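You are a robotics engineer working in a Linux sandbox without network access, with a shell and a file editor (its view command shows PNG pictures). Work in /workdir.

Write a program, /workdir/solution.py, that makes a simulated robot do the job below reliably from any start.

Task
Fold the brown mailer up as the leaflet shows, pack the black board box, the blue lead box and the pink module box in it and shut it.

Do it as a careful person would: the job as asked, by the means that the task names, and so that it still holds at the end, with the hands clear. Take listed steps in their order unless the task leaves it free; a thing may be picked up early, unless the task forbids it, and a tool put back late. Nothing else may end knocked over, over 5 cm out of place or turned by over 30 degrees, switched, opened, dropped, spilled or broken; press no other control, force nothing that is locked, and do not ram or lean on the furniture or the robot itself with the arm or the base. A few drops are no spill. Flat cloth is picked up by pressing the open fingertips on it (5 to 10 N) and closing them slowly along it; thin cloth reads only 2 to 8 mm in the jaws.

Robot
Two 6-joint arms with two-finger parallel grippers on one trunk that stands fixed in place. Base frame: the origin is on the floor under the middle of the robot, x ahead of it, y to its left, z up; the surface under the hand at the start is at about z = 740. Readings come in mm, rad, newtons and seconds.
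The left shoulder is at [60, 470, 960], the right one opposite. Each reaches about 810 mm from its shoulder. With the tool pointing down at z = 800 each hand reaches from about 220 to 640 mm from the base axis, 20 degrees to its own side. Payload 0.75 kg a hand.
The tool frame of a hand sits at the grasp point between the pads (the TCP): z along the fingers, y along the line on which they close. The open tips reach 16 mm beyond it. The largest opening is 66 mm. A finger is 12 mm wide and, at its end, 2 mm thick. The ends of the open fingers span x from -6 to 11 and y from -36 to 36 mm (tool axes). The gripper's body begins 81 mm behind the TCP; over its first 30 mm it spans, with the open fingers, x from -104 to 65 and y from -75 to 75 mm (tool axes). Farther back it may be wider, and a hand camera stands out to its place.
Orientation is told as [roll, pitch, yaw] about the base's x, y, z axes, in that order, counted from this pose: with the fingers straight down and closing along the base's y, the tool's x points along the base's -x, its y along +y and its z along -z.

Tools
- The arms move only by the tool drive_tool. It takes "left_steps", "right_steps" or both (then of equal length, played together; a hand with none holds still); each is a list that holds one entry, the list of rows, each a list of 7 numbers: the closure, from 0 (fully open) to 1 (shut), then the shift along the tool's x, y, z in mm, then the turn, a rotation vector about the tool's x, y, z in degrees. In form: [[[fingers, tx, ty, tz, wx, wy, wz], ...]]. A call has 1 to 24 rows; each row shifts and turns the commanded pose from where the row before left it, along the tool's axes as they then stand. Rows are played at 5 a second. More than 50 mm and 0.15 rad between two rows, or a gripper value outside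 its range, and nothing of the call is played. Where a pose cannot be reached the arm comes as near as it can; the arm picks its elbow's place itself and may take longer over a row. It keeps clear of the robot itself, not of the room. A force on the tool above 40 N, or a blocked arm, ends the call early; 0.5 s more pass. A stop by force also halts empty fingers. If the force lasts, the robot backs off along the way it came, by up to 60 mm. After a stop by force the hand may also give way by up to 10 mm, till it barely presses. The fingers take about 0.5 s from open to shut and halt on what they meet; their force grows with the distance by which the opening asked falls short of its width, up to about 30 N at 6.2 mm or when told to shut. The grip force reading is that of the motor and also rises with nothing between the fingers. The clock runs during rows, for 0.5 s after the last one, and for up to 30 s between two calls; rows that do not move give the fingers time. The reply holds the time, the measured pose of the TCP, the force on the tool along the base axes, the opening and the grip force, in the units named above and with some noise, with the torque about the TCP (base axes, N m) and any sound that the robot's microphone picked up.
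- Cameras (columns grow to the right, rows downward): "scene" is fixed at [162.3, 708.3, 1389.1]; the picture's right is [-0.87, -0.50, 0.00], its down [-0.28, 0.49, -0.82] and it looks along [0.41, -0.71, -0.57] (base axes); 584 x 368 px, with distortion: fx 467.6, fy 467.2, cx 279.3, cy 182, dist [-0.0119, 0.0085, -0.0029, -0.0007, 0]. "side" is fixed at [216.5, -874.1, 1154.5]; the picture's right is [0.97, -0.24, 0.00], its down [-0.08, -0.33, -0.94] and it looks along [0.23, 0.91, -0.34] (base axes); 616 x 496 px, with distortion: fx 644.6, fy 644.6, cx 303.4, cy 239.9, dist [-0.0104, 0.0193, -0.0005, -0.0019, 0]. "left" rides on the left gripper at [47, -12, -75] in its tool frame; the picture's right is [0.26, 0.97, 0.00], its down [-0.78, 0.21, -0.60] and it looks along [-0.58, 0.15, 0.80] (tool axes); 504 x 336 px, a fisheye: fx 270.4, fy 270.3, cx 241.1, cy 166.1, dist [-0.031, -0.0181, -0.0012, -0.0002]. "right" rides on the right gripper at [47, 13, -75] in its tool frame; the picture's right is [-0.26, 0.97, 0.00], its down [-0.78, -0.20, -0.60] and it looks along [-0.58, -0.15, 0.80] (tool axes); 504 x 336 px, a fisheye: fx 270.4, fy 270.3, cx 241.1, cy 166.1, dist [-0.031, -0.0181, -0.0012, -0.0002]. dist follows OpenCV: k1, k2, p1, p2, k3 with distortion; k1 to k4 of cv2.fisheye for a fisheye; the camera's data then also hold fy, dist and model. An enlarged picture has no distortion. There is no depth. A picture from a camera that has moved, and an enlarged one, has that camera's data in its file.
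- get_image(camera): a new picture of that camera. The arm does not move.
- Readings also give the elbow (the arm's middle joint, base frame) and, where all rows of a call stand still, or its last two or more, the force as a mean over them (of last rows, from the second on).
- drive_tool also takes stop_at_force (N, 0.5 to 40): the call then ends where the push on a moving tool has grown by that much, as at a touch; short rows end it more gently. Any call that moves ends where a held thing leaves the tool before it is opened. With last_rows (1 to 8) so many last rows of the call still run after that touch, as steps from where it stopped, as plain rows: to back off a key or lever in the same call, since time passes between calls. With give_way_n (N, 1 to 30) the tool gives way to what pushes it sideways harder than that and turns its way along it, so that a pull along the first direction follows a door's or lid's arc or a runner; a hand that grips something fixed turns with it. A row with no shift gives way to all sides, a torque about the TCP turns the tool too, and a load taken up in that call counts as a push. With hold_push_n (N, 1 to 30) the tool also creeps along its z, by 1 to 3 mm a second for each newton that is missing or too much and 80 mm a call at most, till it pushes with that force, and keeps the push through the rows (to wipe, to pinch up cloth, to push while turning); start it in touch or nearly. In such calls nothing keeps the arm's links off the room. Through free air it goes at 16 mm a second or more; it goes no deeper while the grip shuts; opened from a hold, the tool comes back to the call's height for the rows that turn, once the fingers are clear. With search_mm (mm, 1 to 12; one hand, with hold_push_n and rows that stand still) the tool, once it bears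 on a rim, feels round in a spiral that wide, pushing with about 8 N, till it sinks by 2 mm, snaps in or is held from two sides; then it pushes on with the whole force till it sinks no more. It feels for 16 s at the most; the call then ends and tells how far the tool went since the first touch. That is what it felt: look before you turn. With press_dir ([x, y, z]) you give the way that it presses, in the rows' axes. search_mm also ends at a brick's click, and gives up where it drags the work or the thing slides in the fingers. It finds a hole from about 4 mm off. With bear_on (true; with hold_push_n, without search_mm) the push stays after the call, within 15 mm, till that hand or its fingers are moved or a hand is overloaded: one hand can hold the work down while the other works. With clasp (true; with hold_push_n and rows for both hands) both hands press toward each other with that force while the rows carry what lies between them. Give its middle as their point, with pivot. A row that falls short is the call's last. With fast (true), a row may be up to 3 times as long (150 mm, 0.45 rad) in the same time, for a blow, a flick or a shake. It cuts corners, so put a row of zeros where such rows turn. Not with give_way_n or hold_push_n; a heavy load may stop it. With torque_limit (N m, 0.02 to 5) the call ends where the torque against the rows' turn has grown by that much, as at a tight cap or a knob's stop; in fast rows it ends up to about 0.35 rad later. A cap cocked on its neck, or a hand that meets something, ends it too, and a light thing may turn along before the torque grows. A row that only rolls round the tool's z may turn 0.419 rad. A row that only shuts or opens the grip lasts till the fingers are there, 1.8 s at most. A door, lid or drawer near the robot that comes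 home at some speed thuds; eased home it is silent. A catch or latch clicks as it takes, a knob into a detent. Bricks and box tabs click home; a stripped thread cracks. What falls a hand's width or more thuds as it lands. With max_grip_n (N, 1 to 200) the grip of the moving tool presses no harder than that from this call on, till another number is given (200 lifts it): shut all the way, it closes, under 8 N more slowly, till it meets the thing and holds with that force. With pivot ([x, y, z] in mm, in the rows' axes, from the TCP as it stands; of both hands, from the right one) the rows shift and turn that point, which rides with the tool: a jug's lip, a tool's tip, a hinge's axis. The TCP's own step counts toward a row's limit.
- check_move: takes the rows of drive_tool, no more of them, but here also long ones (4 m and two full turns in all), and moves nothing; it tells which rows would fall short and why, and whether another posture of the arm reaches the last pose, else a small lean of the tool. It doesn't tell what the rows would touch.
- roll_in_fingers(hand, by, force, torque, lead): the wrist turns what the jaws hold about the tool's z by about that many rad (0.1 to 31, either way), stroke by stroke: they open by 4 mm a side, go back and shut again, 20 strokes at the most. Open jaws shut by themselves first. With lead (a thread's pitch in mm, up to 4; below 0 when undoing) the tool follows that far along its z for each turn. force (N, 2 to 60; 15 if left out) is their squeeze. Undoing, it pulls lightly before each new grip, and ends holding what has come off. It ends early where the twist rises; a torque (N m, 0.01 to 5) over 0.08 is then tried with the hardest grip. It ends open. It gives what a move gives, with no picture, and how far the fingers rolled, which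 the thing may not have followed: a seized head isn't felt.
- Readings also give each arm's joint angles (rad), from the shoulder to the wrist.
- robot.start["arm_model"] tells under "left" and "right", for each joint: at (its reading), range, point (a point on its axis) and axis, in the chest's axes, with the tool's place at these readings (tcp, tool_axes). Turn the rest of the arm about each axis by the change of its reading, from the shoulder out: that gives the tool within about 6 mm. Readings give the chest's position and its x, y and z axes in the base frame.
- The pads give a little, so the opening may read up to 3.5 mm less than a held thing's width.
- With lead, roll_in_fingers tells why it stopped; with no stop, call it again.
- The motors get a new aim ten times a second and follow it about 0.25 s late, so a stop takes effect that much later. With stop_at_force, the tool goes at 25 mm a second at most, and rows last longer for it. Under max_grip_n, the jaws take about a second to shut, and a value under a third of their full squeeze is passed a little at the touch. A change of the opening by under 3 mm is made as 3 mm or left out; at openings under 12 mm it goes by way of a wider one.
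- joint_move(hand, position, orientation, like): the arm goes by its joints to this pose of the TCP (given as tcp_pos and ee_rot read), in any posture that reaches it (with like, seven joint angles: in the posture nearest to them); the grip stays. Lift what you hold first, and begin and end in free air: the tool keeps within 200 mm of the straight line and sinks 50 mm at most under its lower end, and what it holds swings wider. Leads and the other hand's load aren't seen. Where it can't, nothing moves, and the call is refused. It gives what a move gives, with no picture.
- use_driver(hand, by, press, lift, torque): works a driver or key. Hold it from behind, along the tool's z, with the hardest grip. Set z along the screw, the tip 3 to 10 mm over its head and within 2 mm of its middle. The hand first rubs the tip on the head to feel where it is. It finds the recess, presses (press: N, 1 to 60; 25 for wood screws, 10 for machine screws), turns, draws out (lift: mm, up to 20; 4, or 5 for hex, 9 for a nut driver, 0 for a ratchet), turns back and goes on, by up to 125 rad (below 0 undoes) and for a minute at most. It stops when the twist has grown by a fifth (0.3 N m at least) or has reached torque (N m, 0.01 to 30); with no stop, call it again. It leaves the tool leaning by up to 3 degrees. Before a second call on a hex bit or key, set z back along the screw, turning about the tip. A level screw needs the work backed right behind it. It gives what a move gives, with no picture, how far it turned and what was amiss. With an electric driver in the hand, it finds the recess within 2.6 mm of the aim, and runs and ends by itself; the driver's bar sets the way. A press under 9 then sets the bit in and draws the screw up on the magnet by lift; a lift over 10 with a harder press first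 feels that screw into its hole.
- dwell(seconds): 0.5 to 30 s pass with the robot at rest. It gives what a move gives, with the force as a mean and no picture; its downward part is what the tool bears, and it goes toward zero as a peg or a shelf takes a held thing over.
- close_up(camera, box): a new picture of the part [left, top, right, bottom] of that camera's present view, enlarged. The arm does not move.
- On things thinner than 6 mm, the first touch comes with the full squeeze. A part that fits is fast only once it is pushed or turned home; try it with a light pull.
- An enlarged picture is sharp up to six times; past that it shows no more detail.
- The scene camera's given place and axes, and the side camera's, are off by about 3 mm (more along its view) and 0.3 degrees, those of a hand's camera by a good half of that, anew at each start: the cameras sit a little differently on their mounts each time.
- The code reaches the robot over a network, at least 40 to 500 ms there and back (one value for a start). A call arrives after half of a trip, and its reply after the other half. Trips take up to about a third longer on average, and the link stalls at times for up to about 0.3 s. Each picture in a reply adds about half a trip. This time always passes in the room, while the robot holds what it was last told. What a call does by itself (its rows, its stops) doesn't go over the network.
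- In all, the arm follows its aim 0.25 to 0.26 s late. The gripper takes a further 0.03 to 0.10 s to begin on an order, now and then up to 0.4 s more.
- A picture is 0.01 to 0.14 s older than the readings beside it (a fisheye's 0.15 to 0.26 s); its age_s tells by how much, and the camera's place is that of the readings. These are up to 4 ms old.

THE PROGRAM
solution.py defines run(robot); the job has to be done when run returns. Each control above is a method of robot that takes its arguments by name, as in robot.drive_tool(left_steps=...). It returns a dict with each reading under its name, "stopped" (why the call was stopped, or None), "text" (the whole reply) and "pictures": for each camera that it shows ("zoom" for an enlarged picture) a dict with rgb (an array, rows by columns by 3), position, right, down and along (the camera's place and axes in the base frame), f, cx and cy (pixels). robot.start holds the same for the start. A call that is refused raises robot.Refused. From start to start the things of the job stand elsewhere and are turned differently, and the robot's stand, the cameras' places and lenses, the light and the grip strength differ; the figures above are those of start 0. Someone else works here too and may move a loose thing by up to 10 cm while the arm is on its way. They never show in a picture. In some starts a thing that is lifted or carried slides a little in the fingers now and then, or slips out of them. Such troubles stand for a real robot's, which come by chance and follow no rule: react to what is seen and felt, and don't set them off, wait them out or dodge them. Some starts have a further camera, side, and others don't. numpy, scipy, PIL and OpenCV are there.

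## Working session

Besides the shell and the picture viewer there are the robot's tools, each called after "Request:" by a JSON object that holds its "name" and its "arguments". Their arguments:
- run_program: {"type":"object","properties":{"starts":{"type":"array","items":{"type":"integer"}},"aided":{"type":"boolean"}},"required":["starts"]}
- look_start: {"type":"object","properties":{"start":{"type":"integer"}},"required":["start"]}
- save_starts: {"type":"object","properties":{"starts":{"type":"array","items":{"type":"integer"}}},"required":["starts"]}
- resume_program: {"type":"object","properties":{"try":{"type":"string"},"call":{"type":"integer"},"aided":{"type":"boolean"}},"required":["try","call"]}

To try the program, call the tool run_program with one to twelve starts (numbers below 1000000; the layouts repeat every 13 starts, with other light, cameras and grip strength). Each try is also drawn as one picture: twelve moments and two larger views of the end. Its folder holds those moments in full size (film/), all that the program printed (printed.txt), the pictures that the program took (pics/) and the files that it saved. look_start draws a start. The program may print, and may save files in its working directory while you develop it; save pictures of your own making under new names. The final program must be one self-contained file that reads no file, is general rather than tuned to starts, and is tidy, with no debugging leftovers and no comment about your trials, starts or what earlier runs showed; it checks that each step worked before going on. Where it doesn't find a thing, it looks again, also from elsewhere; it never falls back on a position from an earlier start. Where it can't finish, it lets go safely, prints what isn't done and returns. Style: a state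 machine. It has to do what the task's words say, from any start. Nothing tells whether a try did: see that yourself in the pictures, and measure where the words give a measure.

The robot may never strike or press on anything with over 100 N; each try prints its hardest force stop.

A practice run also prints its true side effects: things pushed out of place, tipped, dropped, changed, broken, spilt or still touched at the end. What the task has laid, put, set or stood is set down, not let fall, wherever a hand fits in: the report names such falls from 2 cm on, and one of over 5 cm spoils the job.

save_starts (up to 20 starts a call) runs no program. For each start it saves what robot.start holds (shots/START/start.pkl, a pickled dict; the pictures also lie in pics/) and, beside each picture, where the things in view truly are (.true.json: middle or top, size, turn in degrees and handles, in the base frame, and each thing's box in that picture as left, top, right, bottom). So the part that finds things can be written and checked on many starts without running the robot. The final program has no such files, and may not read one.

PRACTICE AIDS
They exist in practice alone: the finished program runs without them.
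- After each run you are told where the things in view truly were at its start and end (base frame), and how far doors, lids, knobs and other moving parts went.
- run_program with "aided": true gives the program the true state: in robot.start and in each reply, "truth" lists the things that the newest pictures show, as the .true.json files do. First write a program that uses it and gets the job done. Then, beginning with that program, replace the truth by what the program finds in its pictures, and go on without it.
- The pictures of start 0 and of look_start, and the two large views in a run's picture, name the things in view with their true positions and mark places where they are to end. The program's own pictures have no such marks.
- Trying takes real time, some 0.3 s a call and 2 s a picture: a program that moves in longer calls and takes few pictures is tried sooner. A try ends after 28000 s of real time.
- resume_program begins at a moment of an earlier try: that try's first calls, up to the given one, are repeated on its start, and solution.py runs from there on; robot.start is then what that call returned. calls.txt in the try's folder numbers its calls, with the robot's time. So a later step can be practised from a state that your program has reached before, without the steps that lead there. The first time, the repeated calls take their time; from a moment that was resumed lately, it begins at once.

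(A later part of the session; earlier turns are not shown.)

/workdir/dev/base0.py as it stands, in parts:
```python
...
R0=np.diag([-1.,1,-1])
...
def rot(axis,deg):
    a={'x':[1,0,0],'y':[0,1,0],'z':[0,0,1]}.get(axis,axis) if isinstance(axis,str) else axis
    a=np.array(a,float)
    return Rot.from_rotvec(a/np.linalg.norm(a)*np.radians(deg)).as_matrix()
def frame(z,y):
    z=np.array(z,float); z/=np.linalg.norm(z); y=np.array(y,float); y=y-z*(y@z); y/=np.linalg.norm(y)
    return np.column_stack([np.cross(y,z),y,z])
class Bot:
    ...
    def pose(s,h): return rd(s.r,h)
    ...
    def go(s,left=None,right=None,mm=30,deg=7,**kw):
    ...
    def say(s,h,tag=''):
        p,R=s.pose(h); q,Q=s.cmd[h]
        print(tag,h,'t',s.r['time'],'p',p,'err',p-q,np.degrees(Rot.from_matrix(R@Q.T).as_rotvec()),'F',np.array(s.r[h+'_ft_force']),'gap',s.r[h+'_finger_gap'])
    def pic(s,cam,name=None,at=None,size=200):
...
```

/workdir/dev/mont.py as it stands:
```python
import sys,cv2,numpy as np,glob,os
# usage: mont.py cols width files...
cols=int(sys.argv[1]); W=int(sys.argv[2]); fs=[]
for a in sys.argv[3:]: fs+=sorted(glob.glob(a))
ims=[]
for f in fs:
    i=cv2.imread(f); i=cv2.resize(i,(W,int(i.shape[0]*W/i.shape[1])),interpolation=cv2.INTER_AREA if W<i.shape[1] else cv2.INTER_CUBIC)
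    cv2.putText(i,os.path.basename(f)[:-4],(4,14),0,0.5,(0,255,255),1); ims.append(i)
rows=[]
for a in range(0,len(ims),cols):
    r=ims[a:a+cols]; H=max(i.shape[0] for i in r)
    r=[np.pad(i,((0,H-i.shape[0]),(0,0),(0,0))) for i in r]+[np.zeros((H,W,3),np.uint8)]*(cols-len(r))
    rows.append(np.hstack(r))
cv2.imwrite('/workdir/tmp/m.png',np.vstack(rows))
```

View /workdir/tmp/rect.png

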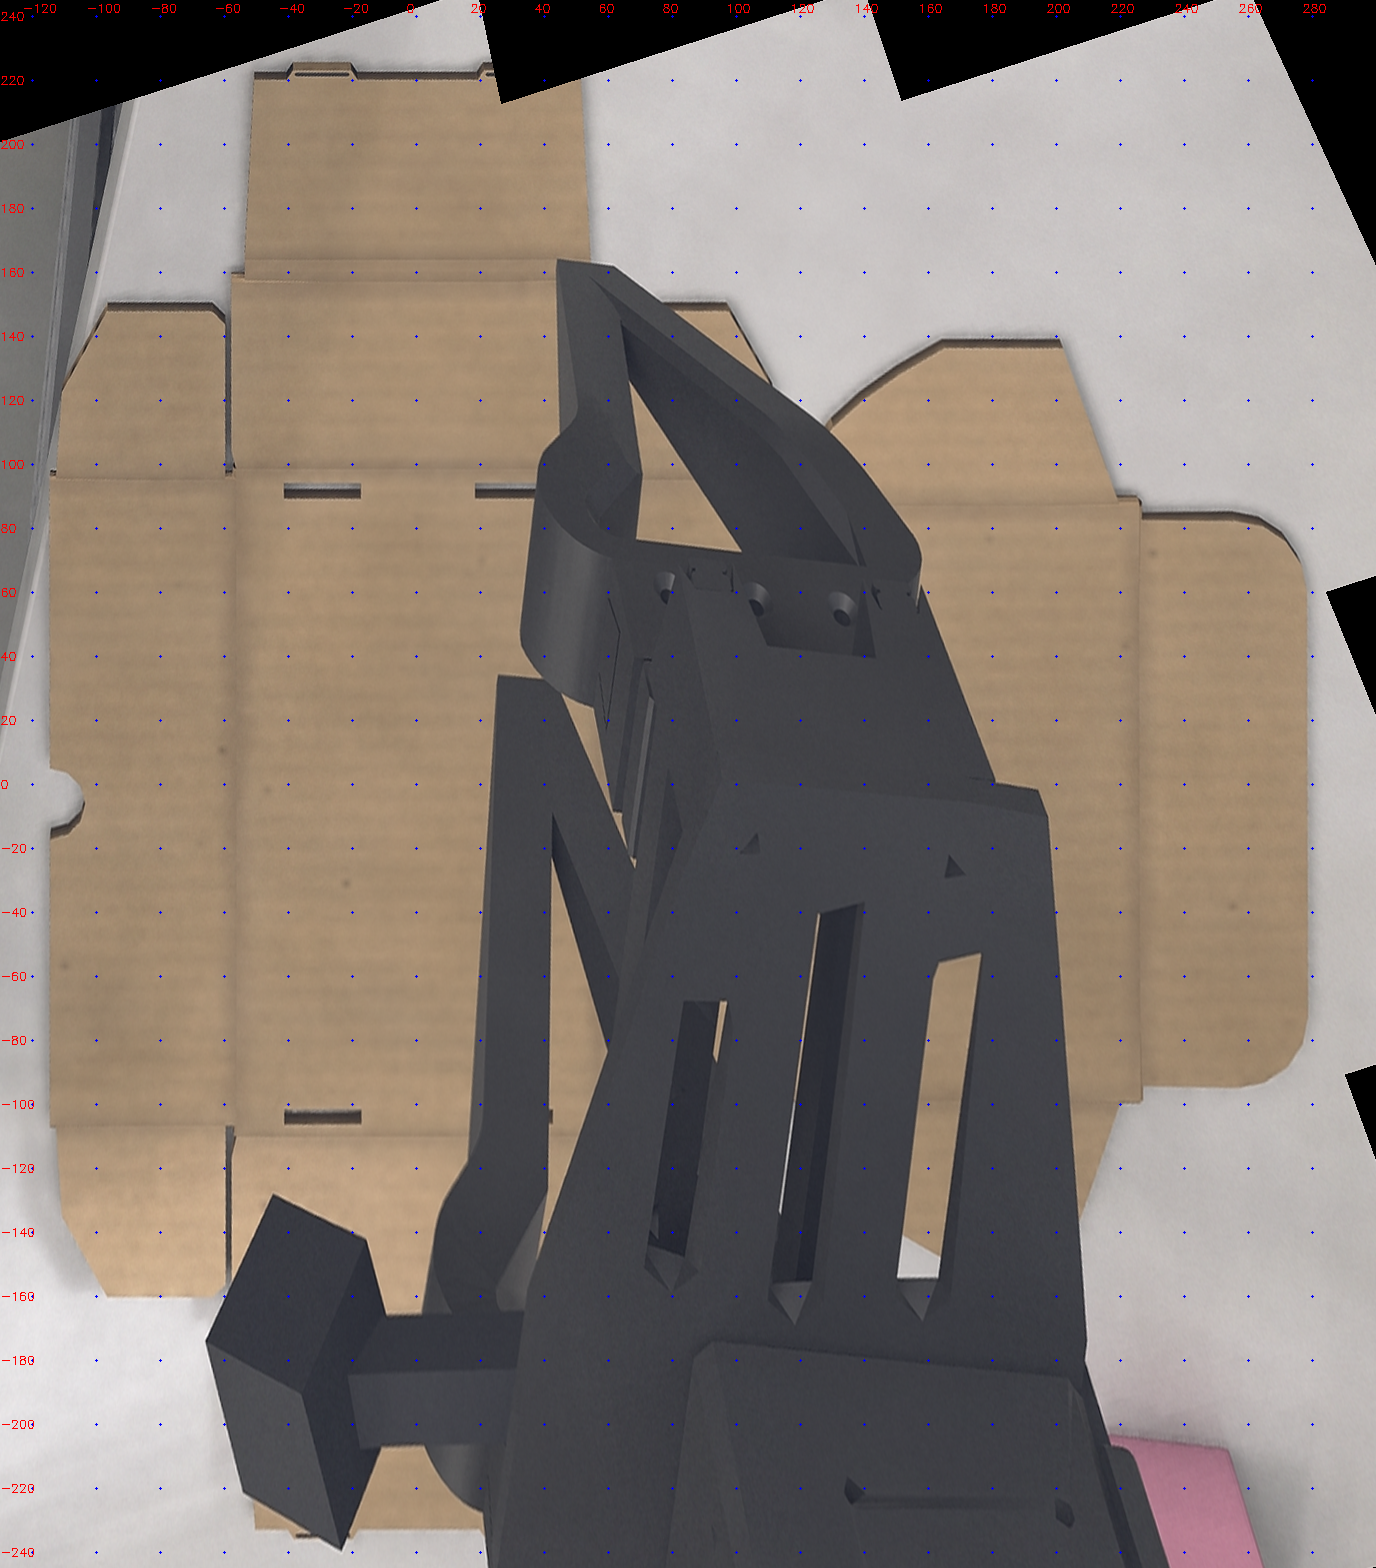

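```bash
cd /workdir; cat >> dev/base0.py <<'E'
    def state(s,tag='',cam='side',name=None,at=None,size=400):
        s.pic(cam,name,at,size)
        T=s.truth or {}
        m=T.get('brown mailer')
        ab=lambda n:''.join(w[0] for w in n.split()[2:]).upper()
        print('  T',tag,(m['centre'],m['yaw']+90,m['tilt']) if m else None,' '.join(f"{ab(n)}={T[n]['now']:.0f}" for n in sorted(T) if 'now' in T[n]))
        if m: s.c=np.array([*m['centre'][:2],740.]); s.M=rot('z',m['yaw']+90)
    def W(s,u,v,z): return s.c+s.M@np.array([u,v,z],float)
    def F(s,z,y): return s.M@frame(z,y)
E
cat dev/base0.py > solution.py; cat >> solution.py <<'E'
def run(robot):
    b=Bot(robot); b.state()
    RL=b.F([0,-0.3,-1],[0,1,0])
    a=np.radians(45)
    RR=b.F([0,np.cos(a),-np.sin(a)],[0,1,1])
    def low(u,v,z,R,off=-33.): return b.W(u,v,z)-R@[0,off,16]
    b.go(left=[(low(0,40,60,RL,0),RL,1)],right=[(low(0,-245,60,RR),RR,0)])
    b.go(left=[(low(0,40,10,RL,0),RL,1)],right=[(low(0,-245,10,RR),RR,0)])
    b.say('left'); b.say('right')
    for z in (4,0,-4,-8):
        b.go(left=[(low(0,40,z,RL,0),RL,1)],right=[(low(0,-245,z,RR),RR,0)]); b.say('left',z); b.say('right',z)
    b.go(right=[(low(0,-245,-3,RR),RR,0)])
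    b.state('touch',name='a0',at=b.W(0,-200,20),size=200)
    for k,v in enumerate((-230,-222,-215,-208,-200)):
        b.go(right=[(low(0,v,-3,RR),RR,0)],mm=5); b.say('right',v)
        b.state(v,name=f'a{k+1}',at=b.W(0,-200,20),size=200)
    for k,(v,z) in enumerate(((-195,8),(-185,20),(-170,30))):
        b.go(right=[(low(0,v,z,RR),RR,0)],mm=5); b.say('right',v)
        b.state(v,name=f'a{k+6}',at=b.W(0,-170,20),size=300)
E
```

```text
(no output)
```

Request:
{"name": "run_program", "arguments": {"starts": [0], "aided": true}}

```text
start 0: the program ran to its end; ended at 23 s after 25 calls; force stops 0; side effects: sample mailer is still touched; sample mailer right inner is still touched; picture: runs/005_start0/film.png
truly, at the start (base frame, mm): brown mailer middle [376.0, -58.0, 741.0], turned -78.0 degrees; black board box middle [497.0, -342.0, 749.0], turned -174.0 degrees; brown mailer inside top [380.0, -57.0, 743.0], turned -78.0 degrees; blue lead box middle [441.0, 276.0, 750.0], turned 47.0 degrees; pink module box middle [647.0, -234.0, 757.0], turned -85.0 degrees; brown mailer right front ear middle [320.0, -198.0, 741.0], turned to -0.0 degrees (shut 90.0, open 0.0); brown mailer right wall top middle [410.0, -219.0, 741.0], turned to 0.0 degrees (shut 90.0, open 0.0); brown mailer right outer wall middle [404.0, -188.0, 741.0], turned to -0.0 degrees (shut 90.0, open 0.0); brown mailer right inner wall middle [417.0, -251.0, 741.0], turned to 0.0 degrees (shut 90.0, open 0.0); brown mailer right back ear middle [484.0, -163.0, 741.0], turned to 0.0 degrees (shut 90.0, open 0.0); brown mailer left wall top middle [342.0, 103.0, 741.0], turned to 0.0 degrees (shut 90.0, open 0.0); brown mailer left inner wall middle [335.0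, 134.0, 741.0], turned to 0.0 degrees (shut 90.0, open 0.0); brown mailer left outer wall middle [349.0, 71.0, 741.0], turned to -0.0 degrees (shut 90.0, open 0.0); brown mailer front wall middle [293.0, -76.0, 741.0], turned to 0.0 degrees (shut 90.0, open 0.0); brown mailer left front ear middle [268.0, 46.0, 741.0], turned to -0.0 degrees (shut 90.0, open 0.0); brown mailer left back ear middle [432.0, 81.0, 741.0], turned to 0.0 degrees (shut 90.0, open 0.0)
truly, at the end (base frame, mm): brown mailer middle [377.0, -33.0, 742.0], turned -78.0 degrees; black board box middle [499.0, -341.0, 749.0], turned -176.0 degrees; brown mailer inside top [381.0, -32.0, 743.0], turned -78.0 degrees; blue lead box middle [441.0, 276.0, 750.0], turned 47.0 degrees; pink module box middle [647.0, -234.0, 757.0], turned -85.0 degrees; brown mailer right inner wall middle [416.0, -223.0, 754.0], turned to 12.0 degrees (shut 90.0, open 0.0); brown mailer right wall top middle [410.0, -195.0, 742.0], turned to 10.9 degrees (shut 90.0, open 0.0); brown mailer back wall middle [461.0, -16.0, 742.0], turned to 0.0 degrees (shut 90.0, open 0.0); brown mailer right outer wall middle [404.0, -163.0, 741.0], turned to -0.0 degrees (shut 90.0, open 0.0); brown mailer front wall middle [294.0, -50.0, 742.0], turned to 0.2 degrees (shut 90.0, open 0.0); brown mailer left outer wall middle [350.0, 97.0, 742.0], turned to 0.1 degrees (shut 90.0, open 0.0); brown mailer right back ear middle [485.0, -138.0, 742.0], turned to 0.2 degrees (shut 90.0, open 0.0); brown mailer left back ear middle [434.0, 106.0, 742.0], turned to 0.2 degrees (shut 90.0, open 0.0); brown mailer left front ear middle [269.0, 72.0, 742.0], turned to 0.1 degrees (shut 90.0, open 0.0); brown mailer right front ear middle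 [320.0, -172.0, 742.0], turned to 0.2 degrees (shut 90.0, open 0.0); brown mailer left wall top middle [344.0, 128.0, 742.0], turned to -0.0 degrees (shut 90.0, open 0.0)
truly, parts that move: brown mailer right front ear turns from 90 (shut) to 0 (open) degrees: -0 at the start, -0 to 0.2 on the way, 0.2 at the end; brown mailer right wall top turns from 90 (shut) to 0 (open) degrees: 0 at the start, 0 to 10.9 on the way, 10.9 at the end; brown mailer right outer wall turns from 90 (shut) to 0 (open) degrees: -0 at the start, -0 to 0.2 on the way, -0 at the end; brown mailer right inner wall turns from 90 (shut) to 0 (open) degrees: 0 at the start, 0 to 12 on the way, 12 at the end; brown mailer right back ear turns from 90 (shut) to 0 (open) degrees: 0 at the start, 0 to 0.2 on the way, 0.2 at the end; brown mailer left wall top turns from 90 (shut) to 0 (open) degrees: 0 at the start, 0 to 0 on the way, -0 at the end; brown mailer left inner wall turns from 90 (shut) to 0 (open) degrees: 0 at the start, 0 to 0 on the way, 0 at the end; brown mailer left outer wall turns from 90 (shut) to 0 (open) degrees: -0 at the start, -0 to 0.2 on the way, 0.1 at the end
0
0 left t 5.9 p [369.7 -12.9 760.1] err [3.  1.5 4.8] [-0.  -0.2  0.6] F [-1.1  2.2  1.5] gap 0.0
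0 right t 5.9 p [ 422.3 -282.1  777.6] err [-2.1  3.8  3. ] [ 0.5 -0.   0.4] F [-1.2  0.1  2.1] gap 66.0
-4 left t 6.8 p [369.8 -13.  757.2] err [3.1 1.4 5.9] [-0.  -0.2  0.4] F [-3.8  4.8  5.2] gap 0.0
-4 right t 6.8 p [ 422.7 -282.5  776.3] err [-1.7  3.4  5.7] [0.7 0.3 0.2] F [-5.8 -3.3  9.4] gap 65.3
-8 left t 7.8 p [370.5 -14.4 756.9] err [ 3.8 -0.   9.6] [-0.4 -0.4  0.5] F [-3.3  4.5  8.1] gap 0.0
-8 right t 7.8 p [ 423.1 -283.1  775.7] err [-1.3  2.8  9.1] [ 1.   0.4 -0. ] F [-8.7 -4.8 16.5] gap 64.5
  T touch ([377.0, -60.0, 741.0], 12.0, 0) BW=0 FW=0 LBE=0 LFE=0 LOW=0 LWT=-0 RBE=0 RFE=-0 RIW=0 ROW=0 RWT=0
-230 right t 10.4 p [ 423.5 -282.9  775.8] err [ 1.2 -9.7  4.2] [ 0.9  0.9 -0.6] F [ -7.5 -10.3  16.1] gap 64.9
  T -230 ([377.0, -61.0, 741.0], 12.0, 0) BW=0 FW=0 LBE=0 LFE=0 LOW=0 LWT=-0 RBE=0 RFE=-0 RIW=0 ROW=0 RWT=0
-222 right t 12.0 p [ 423.9 -282.3  775.9] err [  3.2 -15.9   4.3] [ 0.5  0.9 -1.1] F [ -8.2 -13.9  16.1] gap 65.1
  T -222 ([377.0, -61.0, 741.0], 12.0, 0) BW=0 FW=0 LBE=0 LFE=0 LOW=0 LWT=-0 RBE=0 RFE=-0 RIW=0 ROW=0 RWT=0
-215 right t 13.6 p [ 428.2 -274.6  776.4] err [  9.  -15.1   4.8] [ 0.3 -0.2 -1.9] F [-3.6 -9.5  9.4] gap 65.8
  T -215 ([377.0, -61.0, 741.0], 12.0, 0) BW=0 FW=0 LBE=0 LFE=0 LOW=0 LWT=-0 RBE=0 RFE=-0 RIW=0 ROW=0 RWT=0
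-208 right t 15.1 p [ 428.7 -274.1  776.3] err [ 11.  -21.4   4.7] [ 0.4 -0.2 -2.3] F [ -4.2 -13.9  15.2] gap 65.7
  T -208 ([377.0, -61.0, 741.0], 12.0, 0) BW=0 FW=0 LBE=0 LFE=0 LOW=0 LWT=-0 RBE=0 RFE=-0 RIW=0 ROW=0 RWT=0
-200 right t 16.6 p [ 430.8 -266.2  776.5] err [ 14.7 -21.3   4.9] [ 0.2 -0.8 -2.9] F [ -0.9 -12.5  10.7] gap 66.0
  T -200 ([378.0, -60.0, 741.0], 12.0, 0) BW=0 FW=0 LBE=0 LFE=0 LOW=0 LWT=-0 RBE=0 RFE=-0 RIW=0 ROW=-0 RWT=0
-195 right t 18.4 p [ 430.5 -265.6  776.4] err [ 14.5 -26.6  -6.2] [-0.4 -0.3 -3.4] F [  5.  -10.9  -1.6] gap 66.0
  T -195 ([378.0, -59.0, 741.0], 12.0, 0) BW=0 FW=0 LBE=0 LFE=0 LOW=0 LWT=-0 RBE=0 RFE=-0 RIW=0 ROW=0 RWT=0
-185 right t 20.3 p [ 431.2 -258.6  787.3] err [ 17.2 -30.4  -7.3] [-0.8 -0.2 -3.8] F [  2.6 -14.3  -0.2] gap 66.0
  T -185 ([378.0, -52.0, 741.0], 12.0, 0) BW=0 FW=0 LBE=0 LFE=0 LOW=0 LWT=-0 RBE=0 RFE=-0 RIW=6 ROW=-0 RWT=6
-170 right t 22.5 p [ 428.2 -238.   798.3] err [ 17.4 -31.5  -6.3] [-0.8 -0.1 -3.8] F [ 1.5 -8.8 -1.7] gap 66.0
  T -170 ([377.0, -34.0, 741.0], 12.0, 0) BW=0 FW=0 LBE=0 LFE=0 LOW=0 LWT=-0 RBE=0 RFE=0 RIW=12 ROW=-0 RWT=11
```

```bash
cd /workdir; R=$(ls -d runs/* | tail -1); head -12 $R/printed.txt; python3 dev/mont.py 3 520 "$R/a?.png"
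```

```text
  T  ([376.0, -58.0, 741.0], 12.0, 0) FW=0 LBE=0 LFE=-0 LIW=0 LOW=-0 LWT=0 RBE=0 RFE=-0 RIW=0 ROW=-0 RWT=0
 left t 4.0 p [370.5 -13.2 772.5] err [3.8 1.2 7.2] [-0.3 -0.4  0.6] F [ 0.4 -0.2  0. ] gap 0.0
 right t 4.0 p [ 421.3 -282.2  788.6] err [-3.1  3.7  4. ] [0.6 0.2 0.5] F [-2.8 -0.1  1.4] gap 66.0
4 left t 4.9 p [369.9 -13.  764.9] err [3.2 1.4 5.6] [-0.2 -0.2  0.6] F [-0.6  1.6  2.1] gap 0.0
4 right t 4.9 p [ 421.8 -282.   781.4] err [-2.6  3.9  2.8] [0.6 0.2 0.4] F [-2.8 -1.4  1.9] gap 66.0
0 left t 5.9 p [369.7 -12.9 760.1] err [3.  1.5 4.8] [-0.  -0.2  0.6] F [-1.1  2.2  1.5] gap 0.0
0 right t 5.9 p [ 422.3 -282.1  777.6] err [-2.1  3.8  3. ] [ 0.5 -0.   0.4] F [-1.2  0.1  2.1] gap 66.0
-4 left t 6.8 p [369.8 -13.  757.2] err [3.1 1.4 5.9] [-0.  -0.2  0.4] F [-3.8  4.8  5.2] gap 0.0
-4 right t 6.8 p [ 422.7 -282.5  776.3] err [-1.7  3.4  5.7] [0.7 0.3 0.2] F [-5.8 -3.3  9.4] gap 65.3
-8 left t 7.8 p [370.5 -14.4 756.9] err [ 3.8 -0.   9.6] [-0.4 -0.4  0.5] F [-3.3  4.5  8.1] gap 0.0
-8 right t 7.8 p [ 423.1 -283.1  775.7] err [-1.3  2.8  9.1] [ 1.   0.4 -0. ] F [-8.7 -4.8 16.5] gap 64.5
  T touch ([377.0, -60.0, 741.0], 12.0, 0) BW=0 FW=0 LBE=0 LFE=0 LOW=0 LWT=-0 RBE=0 RFE=-0 RIW=0 ROW=0 RWT=0
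```

View /workdir/tmp/m.png

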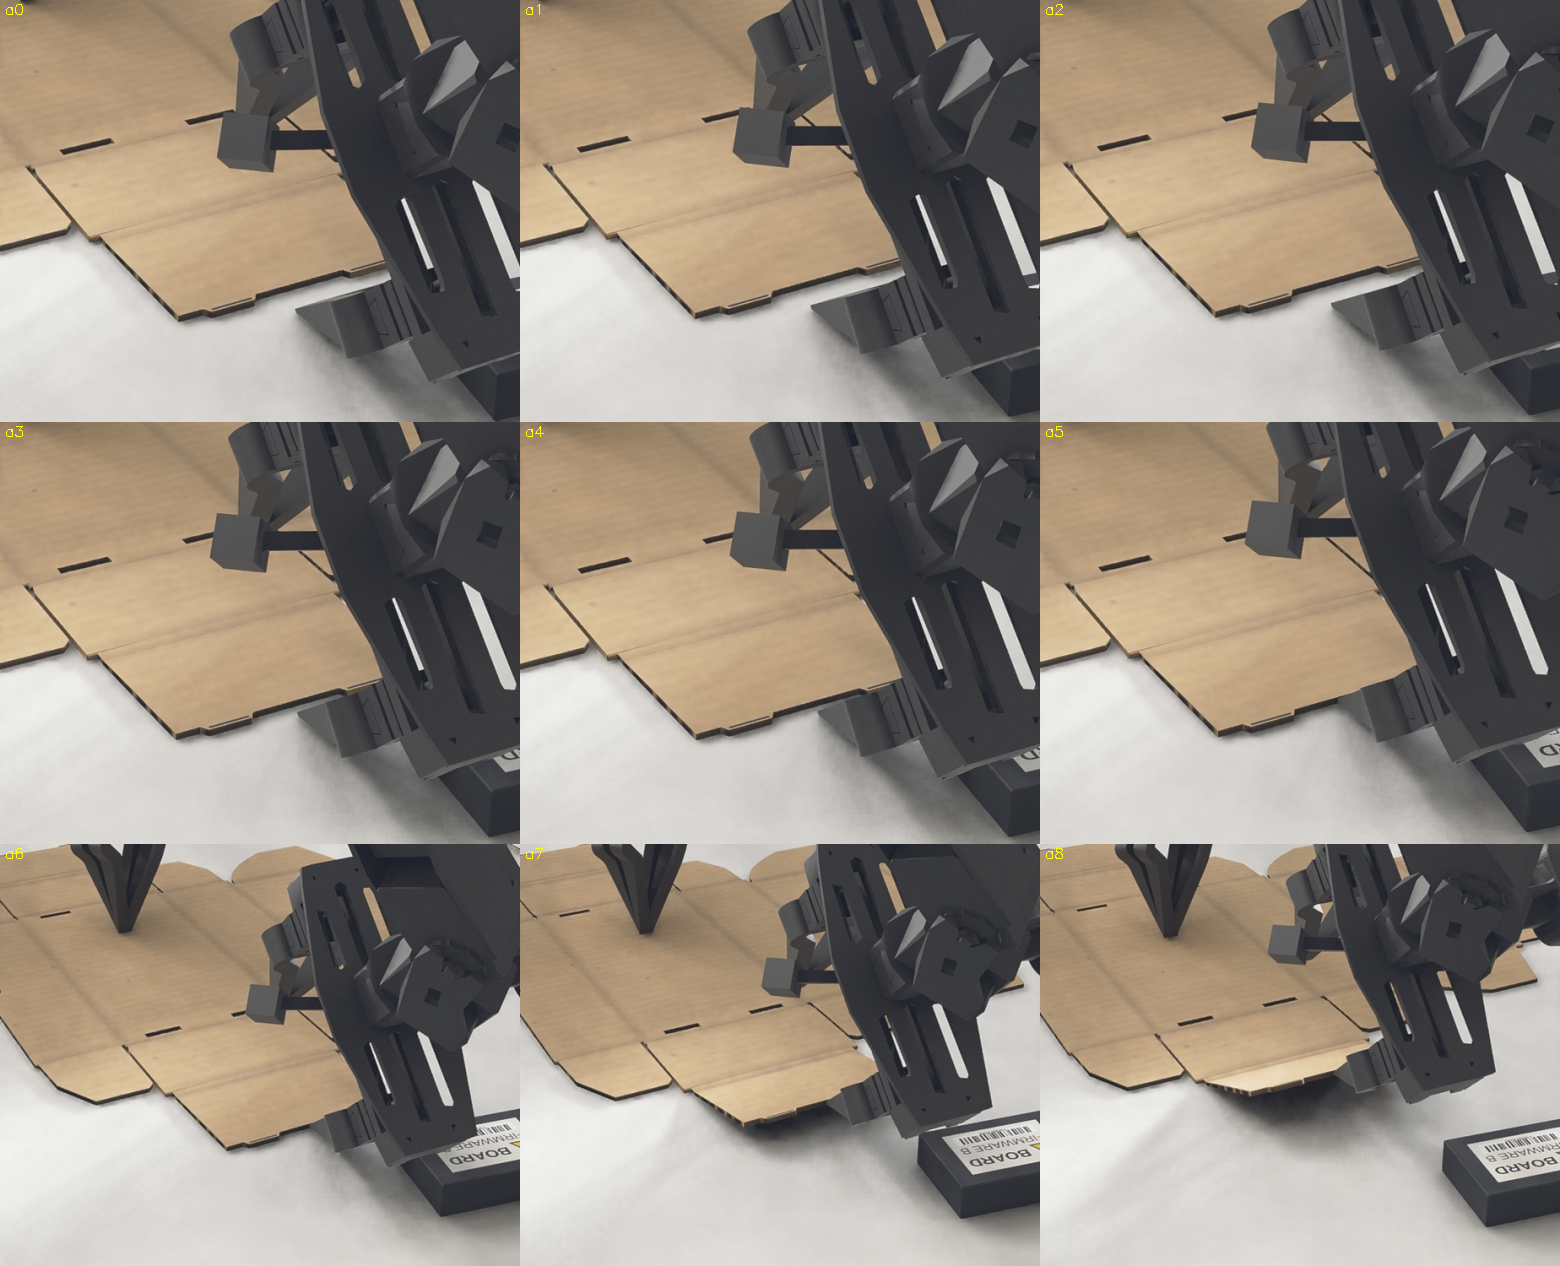

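```bash
cd /workdir; cat >> dev/base0.py <<'E'
    def servo(s,h,p,R,g=None,n=4,tol=1.0,**kw):
        g=s.grip[h] if g is None else g
        p=np.array(p,float)
        s.go(**{h:[(p,R,g)]},**kw)
        for i in range(n):
            q,Q=s.pose(h); e=p-q
            if np.linalg.norm(e)<tol: break
            s.go(**{h:[(s.cmd[h][0]+e*min(1,8/np.linalg.norm(e)),R,g)]})
    def rel(s,h,d,g=None,**kw):
        g=s.grip[h] if g is None else g
        return s.go(**{h:[(s.cmd[h][0]+s.M@np.array(d,float),s.cmd[h][1],g)]},**kw)
    def tip(s,h,off=0.):
        p,R=s.pose(h); return s.M.T@(p+R@[0,off,16]-s.c)
E
cat dev/base0.py > solution.py; cat >> solution.py <<'E'
def run(robot):
    b=Bot(robot); b.state()
    RL=b.F([0,-0.3,-1],[0,1,0])
    a=np.radians(55)
    RR=b.F([0,np.cos(a),-np.sin(a)],[0,1,1])
    def low(u,v,z,R,off=0.): return b.W(u,v,z)-R@[0,off,16]
    b.go(left=[(low(0,60,60,RL),RL,1)],right=[(low(-5,-240,60,RR),RR,1)])
    b.servo('left',low(0,60,8,RL),RL); b.rel('left',[0,0,-28]); b.say('left')
    b.servo('right',low(-5,-235,4,RR),RR); print(b.tip('right'))
    for i in range(6):
        z0=b.tip('right')[2]; b.rel('right',[0,0,-1.5]); print(b.tip('right'),b.r['right_ft_force'])
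        if i>0 and z0-b.tip('right')[2]<0.4: break
    b.rel('right',[0,0,4]); print(b.tip('right'),b.r['right_ft_force'])
    for i in range(6):
        b.rel('right',[0,4,0]); print('fw',b.tip('right'),b.r['right_ft_force'])
    b.state(name='a0',at=b.W(0,-170,20),size=300)
    for i in range(5):
        b.rel('right',[0,0,5]); print('up',b.tip('right'),b.r['right_ft_force']); b.state()
    b.state(name='a1',at=b.W(0,-170,20),size=300)
    b.rel('right',[0,-25,0]); b.state('back'); b.state('back',name='a2',at=b.W(0,-170,20),size=300)
    robot.dwell(seconds=10); b.state('10s')
E
```

```text
(no output)
```

Request:
{"name": "run_program", "arguments": {"starts": [3], "aided": true}}

```text
start 3: the program ran to its end; ended at 36 s after 35 calls; force stops 0; side effects: sample mailer is still touched; picture: runs/006_start3/film.png
truly, at the start (base frame, mm): brown mailer middle [319.0, -11.0, 741.0], turned -89.0 degrees; black board box middle [348.0, -380.0, 749.0], turned 141.0 degrees; brown mailer inside top [323.0, -11.0, 743.0], turned -89.0 degrees; blue lead box middle [452.0, 225.0, 750.0], turned -5.0 degrees; pink module box middle [465.0, -290.0, 757.0], turned -82.0 degrees; brown mailer left outer wall middle [318.0, 122.0, 741.0], turned to -0.0 degrees (shut 90.0, open 0.0); brown mailer left wall top middle [318.0, 154.0, 741.0], turned to 0.0 degrees (shut 90.0, open 0.0); brown mailer left back ear middle [402.0, 115.0, 741.0], turned to 0.0 degrees (shut 90.0, open 0.0); brown mailer left inner wall middle [317.0, 186.0, 741.0], turned to 0.0 degrees (shut 90.0, open 0.0); brown mailer left front ear middle [234.0, 113.0, 741.0], turned to -0.0 degrees (shut 90.0, open 0.0); brown mailer back wall middle [405.0, -10.0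, 741.0], turned to -0.0 degrees (shut 90.0, open 0.0); brown mailer left lid wing middle [488.0, 104.0, 741.0], turned to 0.0 degrees (shut 90.0, open 0.0); brown mailer front wall middle [234.0, -12.0, 741.0], turned to 0.0 degrees (shut 90.0, open 0.0); brown mailer lid middle [489.0, -9.0, 741.0], turned to -0.0 degrees (shut 90.0, open 0.0); brown mailer right back ear middle [404.0, -135.0, 741.0], turned to 0.0 degrees (shut 90.0, open 0.0); brown mailer right outer wall middle [320.0, -143.0, 741.0], turned to -0.0 degrees (shut 90.0, open 0.0)
truly, at the end (base frame, mm): brown mailer middle [324.0, -20.0, 741.0], turned -89.0 degrees; black board box middle [348.0, -380.0, 749.0], turned 141.0 degrees; brown mailer inside top [328.0, -20.0, 743.0], turned -89.0 degrees; blue lead box middle [452.0, 225.0, 750.0], turned -5.0 degrees; pink module box middle [465.0, -290.0, 757.0], turned -82.0 degrees; brown mailer right inner wall middle [327.0, -216.0, 742.0], turned to 0.0 degrees (shut 90.0, open 0.0); brown mailer left outer wall middle [323.0, 113.0, 742.0], turned to 0.1 degrees (shut 90.0, open 0.0); brown mailer right wall top middle [326.0, -184.0, 742.0], turned to -0.1 degrees (shut 90.0, open 0.0); brown mailer left wall top middle [322.0, 145.0, 742.0], turned to -0.0 degrees (shut 90.0, open 0.0); brown mailer left back ear middle [407.0, 106.0, 742.0], turned to 0.0 degrees (shut 90.0, open 0.0); brown mailer right outer wall middle [326.0, -152.0, 742.0], turned to 0.0 degrees (shut 90.0, open 0.0); brown mailer left front ear middle [239.0, 104.0, 742.0], turned to 0.0 degrees (shut 90.0, open 0.0); brown mailer back wall middle [410.0, -19.0, 742.0], turned to 0.0 degrees (shut 90.0, open 0.0); brown mailer front wall middle [239.0, -21.0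, 742.0], turned to 0.2 degrees (shut 90.0, open 0.0); brown mailer left inner wall middle [322.0, 177.0, 742.0], turned to -0.0 degrees (shut 90.0, open 0.0); brown mailer right front ear middle [241.0, -145.0, 742.0], turned to -0.0 degrees (shut 90.0, open 0.0)
truly, parts that move: brown mailer left outer wall turns from 90 (shut) to 0 (open) degrees: -0 at the start, -0 to 0.1 on the way, 0.1 at the end; brown mailer left wall top turns from 90 (shut) to 0 (open) degrees: 0 at the start, 0 to 0 on the way, -0 at the end; brown mailer left back ear turns from 90 (shut) to 0 (open) degrees: 0 at the start, 0 to 0 on the way, 0 at the end; brown mailer left inner wall turns from 90 (shut) to 0 (open) degrees: 0 at the start, 0 to 0 on the way, -0 at the end; brown mailer left front ear turns from 90 (shut) to 0 (open) degrees: -0 at the start, -0 to -0 on the way, 0 at the end; brown mailer back wall turns from 90 (shut) to 0 (open) degrees: -0 at the start, -0 to -0 on the way, 0 at the end; brown mailer left lid wing turns from 90 (shut) to 0 (open) degrees: 0 at the start, 0 to 0 on the way, 0 at the end; brown mailer front wall turns from 90 (shut) to 0 (open) degrees: 0 at the start, 0 to 0.2 on the way, 0.2 at the end
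  T  ([319.0, -11.0, 741.0], 1.0, 0) BW=-0 FW=0 LBE=0 LFE=-0 LIW=0 LLW=0 LOW=-0 LWT=0 L=-0 RBE=0 ROW=-0
 left t 6.5 p [321.5  47.5 753.1] err [ 8.9 -8.3 24.8] [-2.1 -1.   0.7] F [-4.7  8.1 23.7] gap 0.0
[  -3.9 -234.7    3.9]
[  -3.6 -234.6    2.1] [-1.8, -1.3, 1.7]
[  -3.4 -234.     1.6] [-1.8, -1.7, 3.9]
[  -3.3 -233.8    1.2] [-3.1, -4.4, 8.4]
[  -3.2 -233.8    1.4] [0.1, -0.5, 2.0]
fw [  -2.7 -233.5    1.5] [-1.5, -5.1, 5.4]
fw [  -2.1 -229.3    1.6] [-0.9, -2.5, 3.9]
fw [  -5.3 -222.8    1.9] [-1.7, -1.2, 0.0]
fw [  -3.5 -218.8    2.4] [-1.7, -1.2, 2.2]
fw [  -4.9 -214.1    2.8] [-2.1, -1.1, 2.1]
fw [  -4.9 -210.4    2. ] [-1.6, -1.7, 1.3]
  T  ([324.0, -19.0, 741.0], 1.0, 0) BW=0 FW=0 LBE=0 LFE=0 LOW=0 LWT=-0 RBE=-0 RFE=-0 RIW=0 ROW=0 RWT=-0
up [ -10.8 -203.3    1.9] [0.4, -0.5, -0.7]
  T  ([324.0, -19.0, 741.0], 1.0, 0) BW=0 FW=0 LBE=0 LFE=0 LOW=0 LWT=-0 RBE=-0 RFE=-0 RIW=0 ROW=0 RWT=-0
up [  -9.9 -203.1    6.6] [1.5, 0.5, -2.8]
  T  ([324.0, -19.0, 741.0], 1.0, 0) BW=0 FW=0 LBE=0 LFE=0 LOW=0 LWT=-0 RBE=-0 RFE=-0 RIW=0 ROW=0 RWT=-0
up [  -9.1 -202.6   11.6] [1.0, 0.0, -3.1]
  T  ([324.0, -19.0, 741.0], 1.0, 0) BW=0 FW=0 LBE=0 LFE=0 LOW=0 LWT=-0 RBE=-0 RFE=-0 RIW=0 ROW=0 RWT=-0
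up [  -9.  -202.6   16.8] [1.2, 0.9, -2.6]
  T  ([324.0, -19.0, 741.0], 1.0, 0) BW=0 FW=0 LBE=0 LFE=0 LOW=0 LWT=-0 RBE=-0 RFE=-0 RIW=0 ROW=0 RWT=-0
up [  -8.2 -202.3   22.3] [0.4, 0.8, -2.5]
  T  ([324.0, -19.0, 741.0], 1.0, 0) BW=0 FW=0 LBE=0 LFE=0 LOW=0 LWT=-0 RBE=-0 RFE=-0 RIW=0 ROW=0 RWT=-0
  T  ([324.0, -19.0, 741.0], 1.0, 0) BW=0 FW=0 LBE=0 LFE=0 LOW=0 LWT=-0 RBE=-0 RFE=-0 RIW=0 ROW=0 RWT=-0
  T back ([324.0, -19.0, 741.0], 1.0, 0) BW=0 FW=0 LBE=0 LFE=0 LIW=-0 LOW=0 LWT=-0 RFE=-0 RIW=0 ROW=0 RWT=-0
  T back ([324.0, -19.0, 741.0], 1.0, 0) BW=0 FW=0 LBE=0 LFE=0 LIW=-0 LOW=0 LWT=-0 RFE=-0 RIW=0 ROW=0 RWT=-0
  T 10s ([324.0, -20.0, 741.0], 1.0, 0) BW=0 FW=0 LBE=0 LFE=0 LIW=-0 LOW=0 LWT=-0 RFE=-0 RIW=0 ROW=0 RWT=-0
```

```bash
cd /workdir; cat > dev/kin.py <<'E'
import numpy as np
from scipy.spatial.transform import Rotation as Rot
def rv2m(v):
    t=np.linalg.norm(v)
    if t<1e-12: return np.eye(3)
    x,y,z=v/t; K=np.array([[0,-z,y],[z,0,-x],[-y,x,0]])
    return np.eye(3)+np.sin(t)*K+(1-np.cos(t))*K@K
class Kin:
    IDX=[0,1,3,4,5,6]
    def __init__(s,start,h):
        m=start['arm_model'][h]; I=s.IDX
        s.q0=np.array(m['at'])[I]; s.lim=np.array(m['range'])[I]
        s.pt=np.array(m['point'])[I]+[0,0,960.]; s.ax=np.array(m['axis'])[I]; s.ax/=np.linalg.norm(s.ax,axis=1)[:,None]
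        s.p0=np.array(m['tcp'])+[0,0,960.]; s.R0=Rot.from_matrix(np.array(m['tool_axes']).T).as_matrix()
    def fk(s,q,jac=False):
        R=np.eye(3); t=np.zeros(3); A=[];P=[]
        for i in range(6):
            A.append(R@s.ax[i]); P.append(R@s.pt[i]+t)
            Q=rv2m(s.ax[i]*(q[i]-s.q0[i])); t=t+R@(s.pt[i]-Q@s.pt[i]); R=R@Q
        p=R@s.p0+t; R=R@s.R0
        if not jac: return p,R
        A=np.array(A);P=np.array(P); s.P=P
        return p,R,np.vstack([np.cross(A,p-P).T,A.T])
    def ik(s,p,R,q,n=60):
        q=np.array(q,float); w=np.array([1,1,1,200,200,200.])
        for i in range(n):
            a,A,J=s.fk(q,True)
            e=np.r_[p-a,Rot.from_matrix(R@A.T).as_rotvec()]*w
            if np.abs(e).max()<0.01: break
            Jw=J*w[:,None]; d=np.linalg.solve(Jw.T@Jw+np.eye(6)*4,Jw.T@e)
            q=np.clip(q+d*min(1,0.4/np.abs(d).max()),s.lim[:,0],s.lim[:,1])
        return q,np.linalg.norm(e)
E
cat dev/base0.py dev/kin.py > solution.py; cat >> solution.py <<'E'
def run(robot):
    b=Bot(robot); b.state(); rng=np.random.default_rng(int(b.c[0]))
    log=[]; k=0
    def rec(h): log.append(dict(h=h,cmd=b.cmd[h],r={k:v for k,v in b.r.items() if k not in('pictures','truth')}))
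    park={'left':[300,380,1000],'right':[300,-420,1000]}
    b.go(left=[(park['left'],R0)],right=[(park['right'],R0)])
    for h,sg in (('left',1),('right',-1)):
        K=Kin(robot.start,h); n=0
        while n<12:
            tilt=rng.uniform(0,50); az=rng.uniform(-80,80)
            R=rot('z',az)@rot('x',-sg*tilt)@rot('z',rng.uniform(-60,60)-az)@R0
            look=R@[-0.58,-0.15*-sg,0.8]
            if look[2]>-0.6: continue
            p=b.W(rng.uniform(-20,120),sg*rng.uniform(0,80),0)-look*rng.uniform(220,300)-R@[47,0,-75]
            q,e=K.ik(p,R,np.array(b.r[h+'_joint angles'])[K.IDX])
            if e>1 or p[2]<840 or p[0]<260 or p[0]>480 or q[4]<0.35 or abs(q[3])>1.5: continue
            n+=1
            b.go(**{h:[(p,R,0),(p,R,0)]}); rec(h)
            b.pic(h,f'c{k:02d}{h}'); k+=1
            for j in range(3):
                b.rel(h,rng.normal(size=3)*[3,3,3]); rec(h)
        b.go(**{h:[(park[h],R0)]})
    pickle.dump(dict(log=log,arm_model=robot.start['arm_model']),open('log.pkl','wb'))
E
```

```text
(no output)
```

Request:
{"name": "run_program", "arguments": {"starts": [0,4], "aided": true}}

```text
start 0: the program ran to its end; ended at 152 s after 124 calls; force stops 0; side effects: none; picture: runs/007_start0/film.png
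truly, at the start (base frame, mm): brown mailer middle [376.0, -58.0, 741.0], turned -78.0 degrees; black board box middle [497.0, -342.0, 749.0], turned -174.0 degrees; brown mailer inside top [380.0, -57.0, 743.0], turned -78.0 degrees; blue lead box middle [441.0, 276.0, 750.0], turned 47.0 degrees; pink module box middle [647.0, -234.0, 757.0], turned -85.0 degrees; brown mailer right front ear middle [320.0, -198.0, 741.0], turned to -0.0 degrees (shut 90.0, open 0.0); brown mailer right wall top middle [410.0, -219.0, 741.0], turned to 0.0 degrees (shut 90.0, open 0.0); brown mailer right outer wall middle [404.0, -188.0, 741.0], turned to -0.0 degrees (shut 90.0, open 0.0); brown mailer right inner wall middle [417.0, -251.0, 741.0], turned to 0.0 degrees (shut 90.0, open 0.0); brown mailer right back ear middle [484.0, -163.0, 741.0], turned to 0.0 degrees (shut 90.0, open 0.0); brown mailer left wall top middle [342.0, 103.0, 741.0], turned to 0.0 degrees (shut 90.0, open 0.0); brown mailer left inner wall middle [335.0, 134.0, 741.0], turned to 0.0 degrees (shut 90.0, open 0.0); brown mailer left outer wall middle [349.0, 71.0, 741.0], turned to -0.0 degrees (shut 90.0, open 0.0); brown mailer front wall middle [293.0, -76.0, 741.0], turned to 0.0 degrees (shut 90.0, open 0.0); brown mailer left front ear middle [268.0, 46.0, 741.0], turned to -0.0 degrees (shut 90.0, open 0.0); brown mailer left back ear middle [432.0, 81.0, 741.0], turned to 0.0 degrees (shut 90.0, open 0.0)
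truly, at the end (base frame, mm): brown mailer middle [376.0, -58.0, 741.0], turned -78.0 degrees; black board box middle [497.0, -342.0, 749.0], turned -174.0 degrees; brown mailer inside top [380.0, -57.0, 743.0], turned -78.0 degrees; blue lead box middle [441.0, 276.0, 750.0], turned 47.0 degrees; pink module box middle [647.0, -234.0, 757.0], turned -85.0 degrees; brown mailer right inner wall middle [417.0, -251.0, 741.0], turned to 0.0 degrees (shut 90.0, open 0.0); brown mailer right front ear middle [320.0, -198.0, 741.0], turned to -0.0 degrees (shut 90.0, open 0.0); brown mailer right wall top middle [410.0, -219.0, 741.0], turned to 0.0 degrees (shut 90.0, open 0.0); brown mailer left inner wall middle [335.0, 134.0, 741.0], turned to 0.0 degrees (shut 90.0, open 0.0); brown mailer right outer wall middle [404.0, -188.0, 741.0], turned to -0.0 degrees (shut 90.0, open 0.0); brown mailer left wall top middle [342.0, 103.0, 741.0], turned to 0.0 degrees (shut 90.0, open 0.0); brown mailer left outer wall middle [349.0, 71.0, 741.0], turned to -0.0 degrees (shut 90.0, open 0.0); brown mailer right back ear middle [484.0, -163.0, 741.0], turned to 0.0 degrees (shut 90.0, open 0.0); black plug middle [318.0, 698.0, 747.0], turned 90.0 degrees; brown mailer left back ear middle [432.0, 81.0, 741.0], turned to 0.0 degrees (shut 90.0, open 0.0); brown mailer left front ear middle [268.0, 46.0, 741.0], turned to -0.0 degrees (shut 90.0, open 0.0)
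truly, parts that move: brown mailer right front ear turns from 90 (shut) to 0 (open) degrees: -0 at the start, -0 to -0 on the way, -0 at the end; brown mailer right wall top turns from 90 (shut) to 0 (open) degrees: 0 at the start, 0 to 0 on the way, 0 at the end; brown mailer right outer wall turns from 90 (shut) to 0 (open) degrees: -0 at the start, -0 to -0 on the way, -0 at the end; brown mailer right inner wall turns from 90 (shut) to 0 (open) degrees: 0 at the start, 0 to 0 on the way, 0 at the end; brown mailer right back ear turns from 90 (shut) to 0 (open) degrees: 0 at the start, 0 to 0 on the way, 0 at the end; brown mailer left wall top turns from 90 (shut) to 0 (open) degrees: 0 at the start, 0 to 0 on the way, 0 at the end; brown mailer left inner wall turns from 90 (shut) to 0 (open) degrees: 0 at the start, 0 to 0 on the way, 0 at the end; brown mailer left outer wall turns from 90 (shut) to 0 (open) degrees: -0 at the start, -0 to -0 on the way, -0 at the end
  T  ([376.0, -58.0, 741.0], 12.0, 0) FW=0 LBE=0 LFE=-0 LIW=0 LOW=-0 LWT=0 RBE=0 RFE=-0 RIW=0 ROW=-0 RWT=0

start 4: the program ran to its end; ended at 131 s after 124 calls; force stops 0; side effects: none; picture: runs/007_start4/film.png
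truly, at the start (base frame, mm): brown mailer middle [398.0, -119.0, 741.0], turned -111.0 degrees; black board box middle [574.0, -363.0, 749.0], turned -156.0 degrees; brown mailer inside top [401.0, -120.0, 743.0], turned -111.0 degrees; blue lead box middle [557.0, 314.0, 750.0], turned -136.0 degrees; pink module box middle [446.0, -351.0, 757.0], turned 108.0 degrees; brown mailer left front ear middle [363.0, 28.0, 741.0], turned to -0.0 degrees (shut 90.0, open 0.0); brown mailer right inner wall middle [328.0, -303.0, 741.0], turned to 0.0 degrees (shut 90.0, open 0.0); brown mailer right wall top middle [339.0, -273.0, 741.0], turned to 0.0 degrees (shut 90.0, open 0.0); brown mailer right back ear middle [432.0, -265.0, 741.0], turned to 0.0 degrees (shut 90.0, open 0.0); brown mailer right outer wall middle [351.0, -243.0, 741.0], turned to -0.0 degrees (shut 90.0, open 0.0); brown mailer left wall top middle [456.0, 35.0, 741.0], turned to 0.0 degrees (shut 90.0, open 0.0); brown mailer left outer wall middle [445.0, 5.0, 741.0], turned to -0.0 degrees (shut 90.0, open 0.0); brown mailer left inner wall middle [467.0, 65.0, 741.0], turned to 0.0 degrees (shut 90.0, open 0.0); brown mailer right lid wing middle [517.0, -285.0, 741.0], turned to 0.0 degrees (shut 90.0, open 0.0); brown mailer front wall middle [318.0, -89.0, 741.0], turned to 0.0 degrees (shut 90.0, open 0.0); brown mailer right front ear middle [275.0, -206.0, 741.0], turned to -0.0 degrees (shut 90.0, open 0.0)
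truly, at the end (base frame, mm): brown mailer middle [398.0, -119.0, 741.0], turned -111.0 degrees; black board box middle [574.0, -363.0, 749.0], turned -156.0 degrees; brown mailer inside top [401.0, -120.0, 743.0], turned -111.0 degrees; blue lead box middle [557.0, 314.0, 750.0], turned -136.0 degrees; pink module box middle [446.0, -351.0, 757.0], turned 108.0 degrees; brown mailer right inner wall middle [328.0, -303.0, 741.0], turned to 0.0 degrees (shut 90.0, open 0.0); brown mailer right wall top middle [339.0, -273.0, 741.0], turned to 0.0 degrees (shut 90.0, open 0.0); brown mailer right outer wall middle [351.0, -243.0, 741.0], turned to -0.0 degrees (shut 90.0, open 0.0); brown mailer right back ear middle [432.0, -265.0, 741.0], turned to 0.0 degrees (shut 90.0, open 0.0); brown mailer right front ear middle [275.0, -206.0, 741.0], turned to -0.0 degrees (shut 90.0, open 0.0); brown mailer right lid wing middle [517.0, -285.0, 741.0], turned to 0.0 degrees (shut 90.0, open 0.0); black plug middle [318.0, 648.0, 747.0], turned 90.0 degrees; red plug middle [374.0, 648.0, 747.0], turned 90.0 degrees; brown mailer back wall middle [478.0, -149.0, 741.0], turned to -0.0 degrees (shut 90.0, open 0.0); brown mailer front wall middle [318.0, -89.0, 741.0], turned to 0.0 degrees (shut 90.0, open 0.0); blue plug middle [402.0, 693.0, 747.0], turned 90.0 degrees
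truly, parts that move: brown mailer left front ear turns from 90 (shut) to 0 (open) degrees: -0 at the start, -0 to -0 on the way, -0 at the end; brown mailer right inner wall turns from 90 (shut) to 0 (open) degrees: 0 at the start, 0 to 0 on the way, 0 at the end; brown mailer right wall top turns from 90 (shut) to 0 (open) degrees: 0 at the start, 0 to 0 on the way, 0 at the end; brown mailer right back ear turns from 90 (shut) to 0 (open) degrees: 0 at the start, 0 to 0 on the way, 0 at the end; brown mailer right outer wall turns from 90 (shut) to 0 (open) degrees: -0 at the start, -0 to -0 on the way, -0 at the end; brown mailer left wall top turns from 90 (shut) to 0 (open) degrees: 0 at the start, 0 to 0 on the way, 0 at the end; brown mailer left outer wall turns from 90 (shut) to 0 (open) degrees: -0 at the start, -0 to -0 on the way, -0 at the end; brown mailer left inner wall turns from 90 (shut) to 0 (open) degrees: 0 at the start, 0 to 0 on the way, 0 at the end
  T  ([398.0, -119.0, 741.0], -21.0, 0) FW=0 LFE=-0 LIW=0 LOW=-0 LWT=0 RBE=0 RFE=-0 RIW=0 RLW=0 ROW=-0 RWT=0
```

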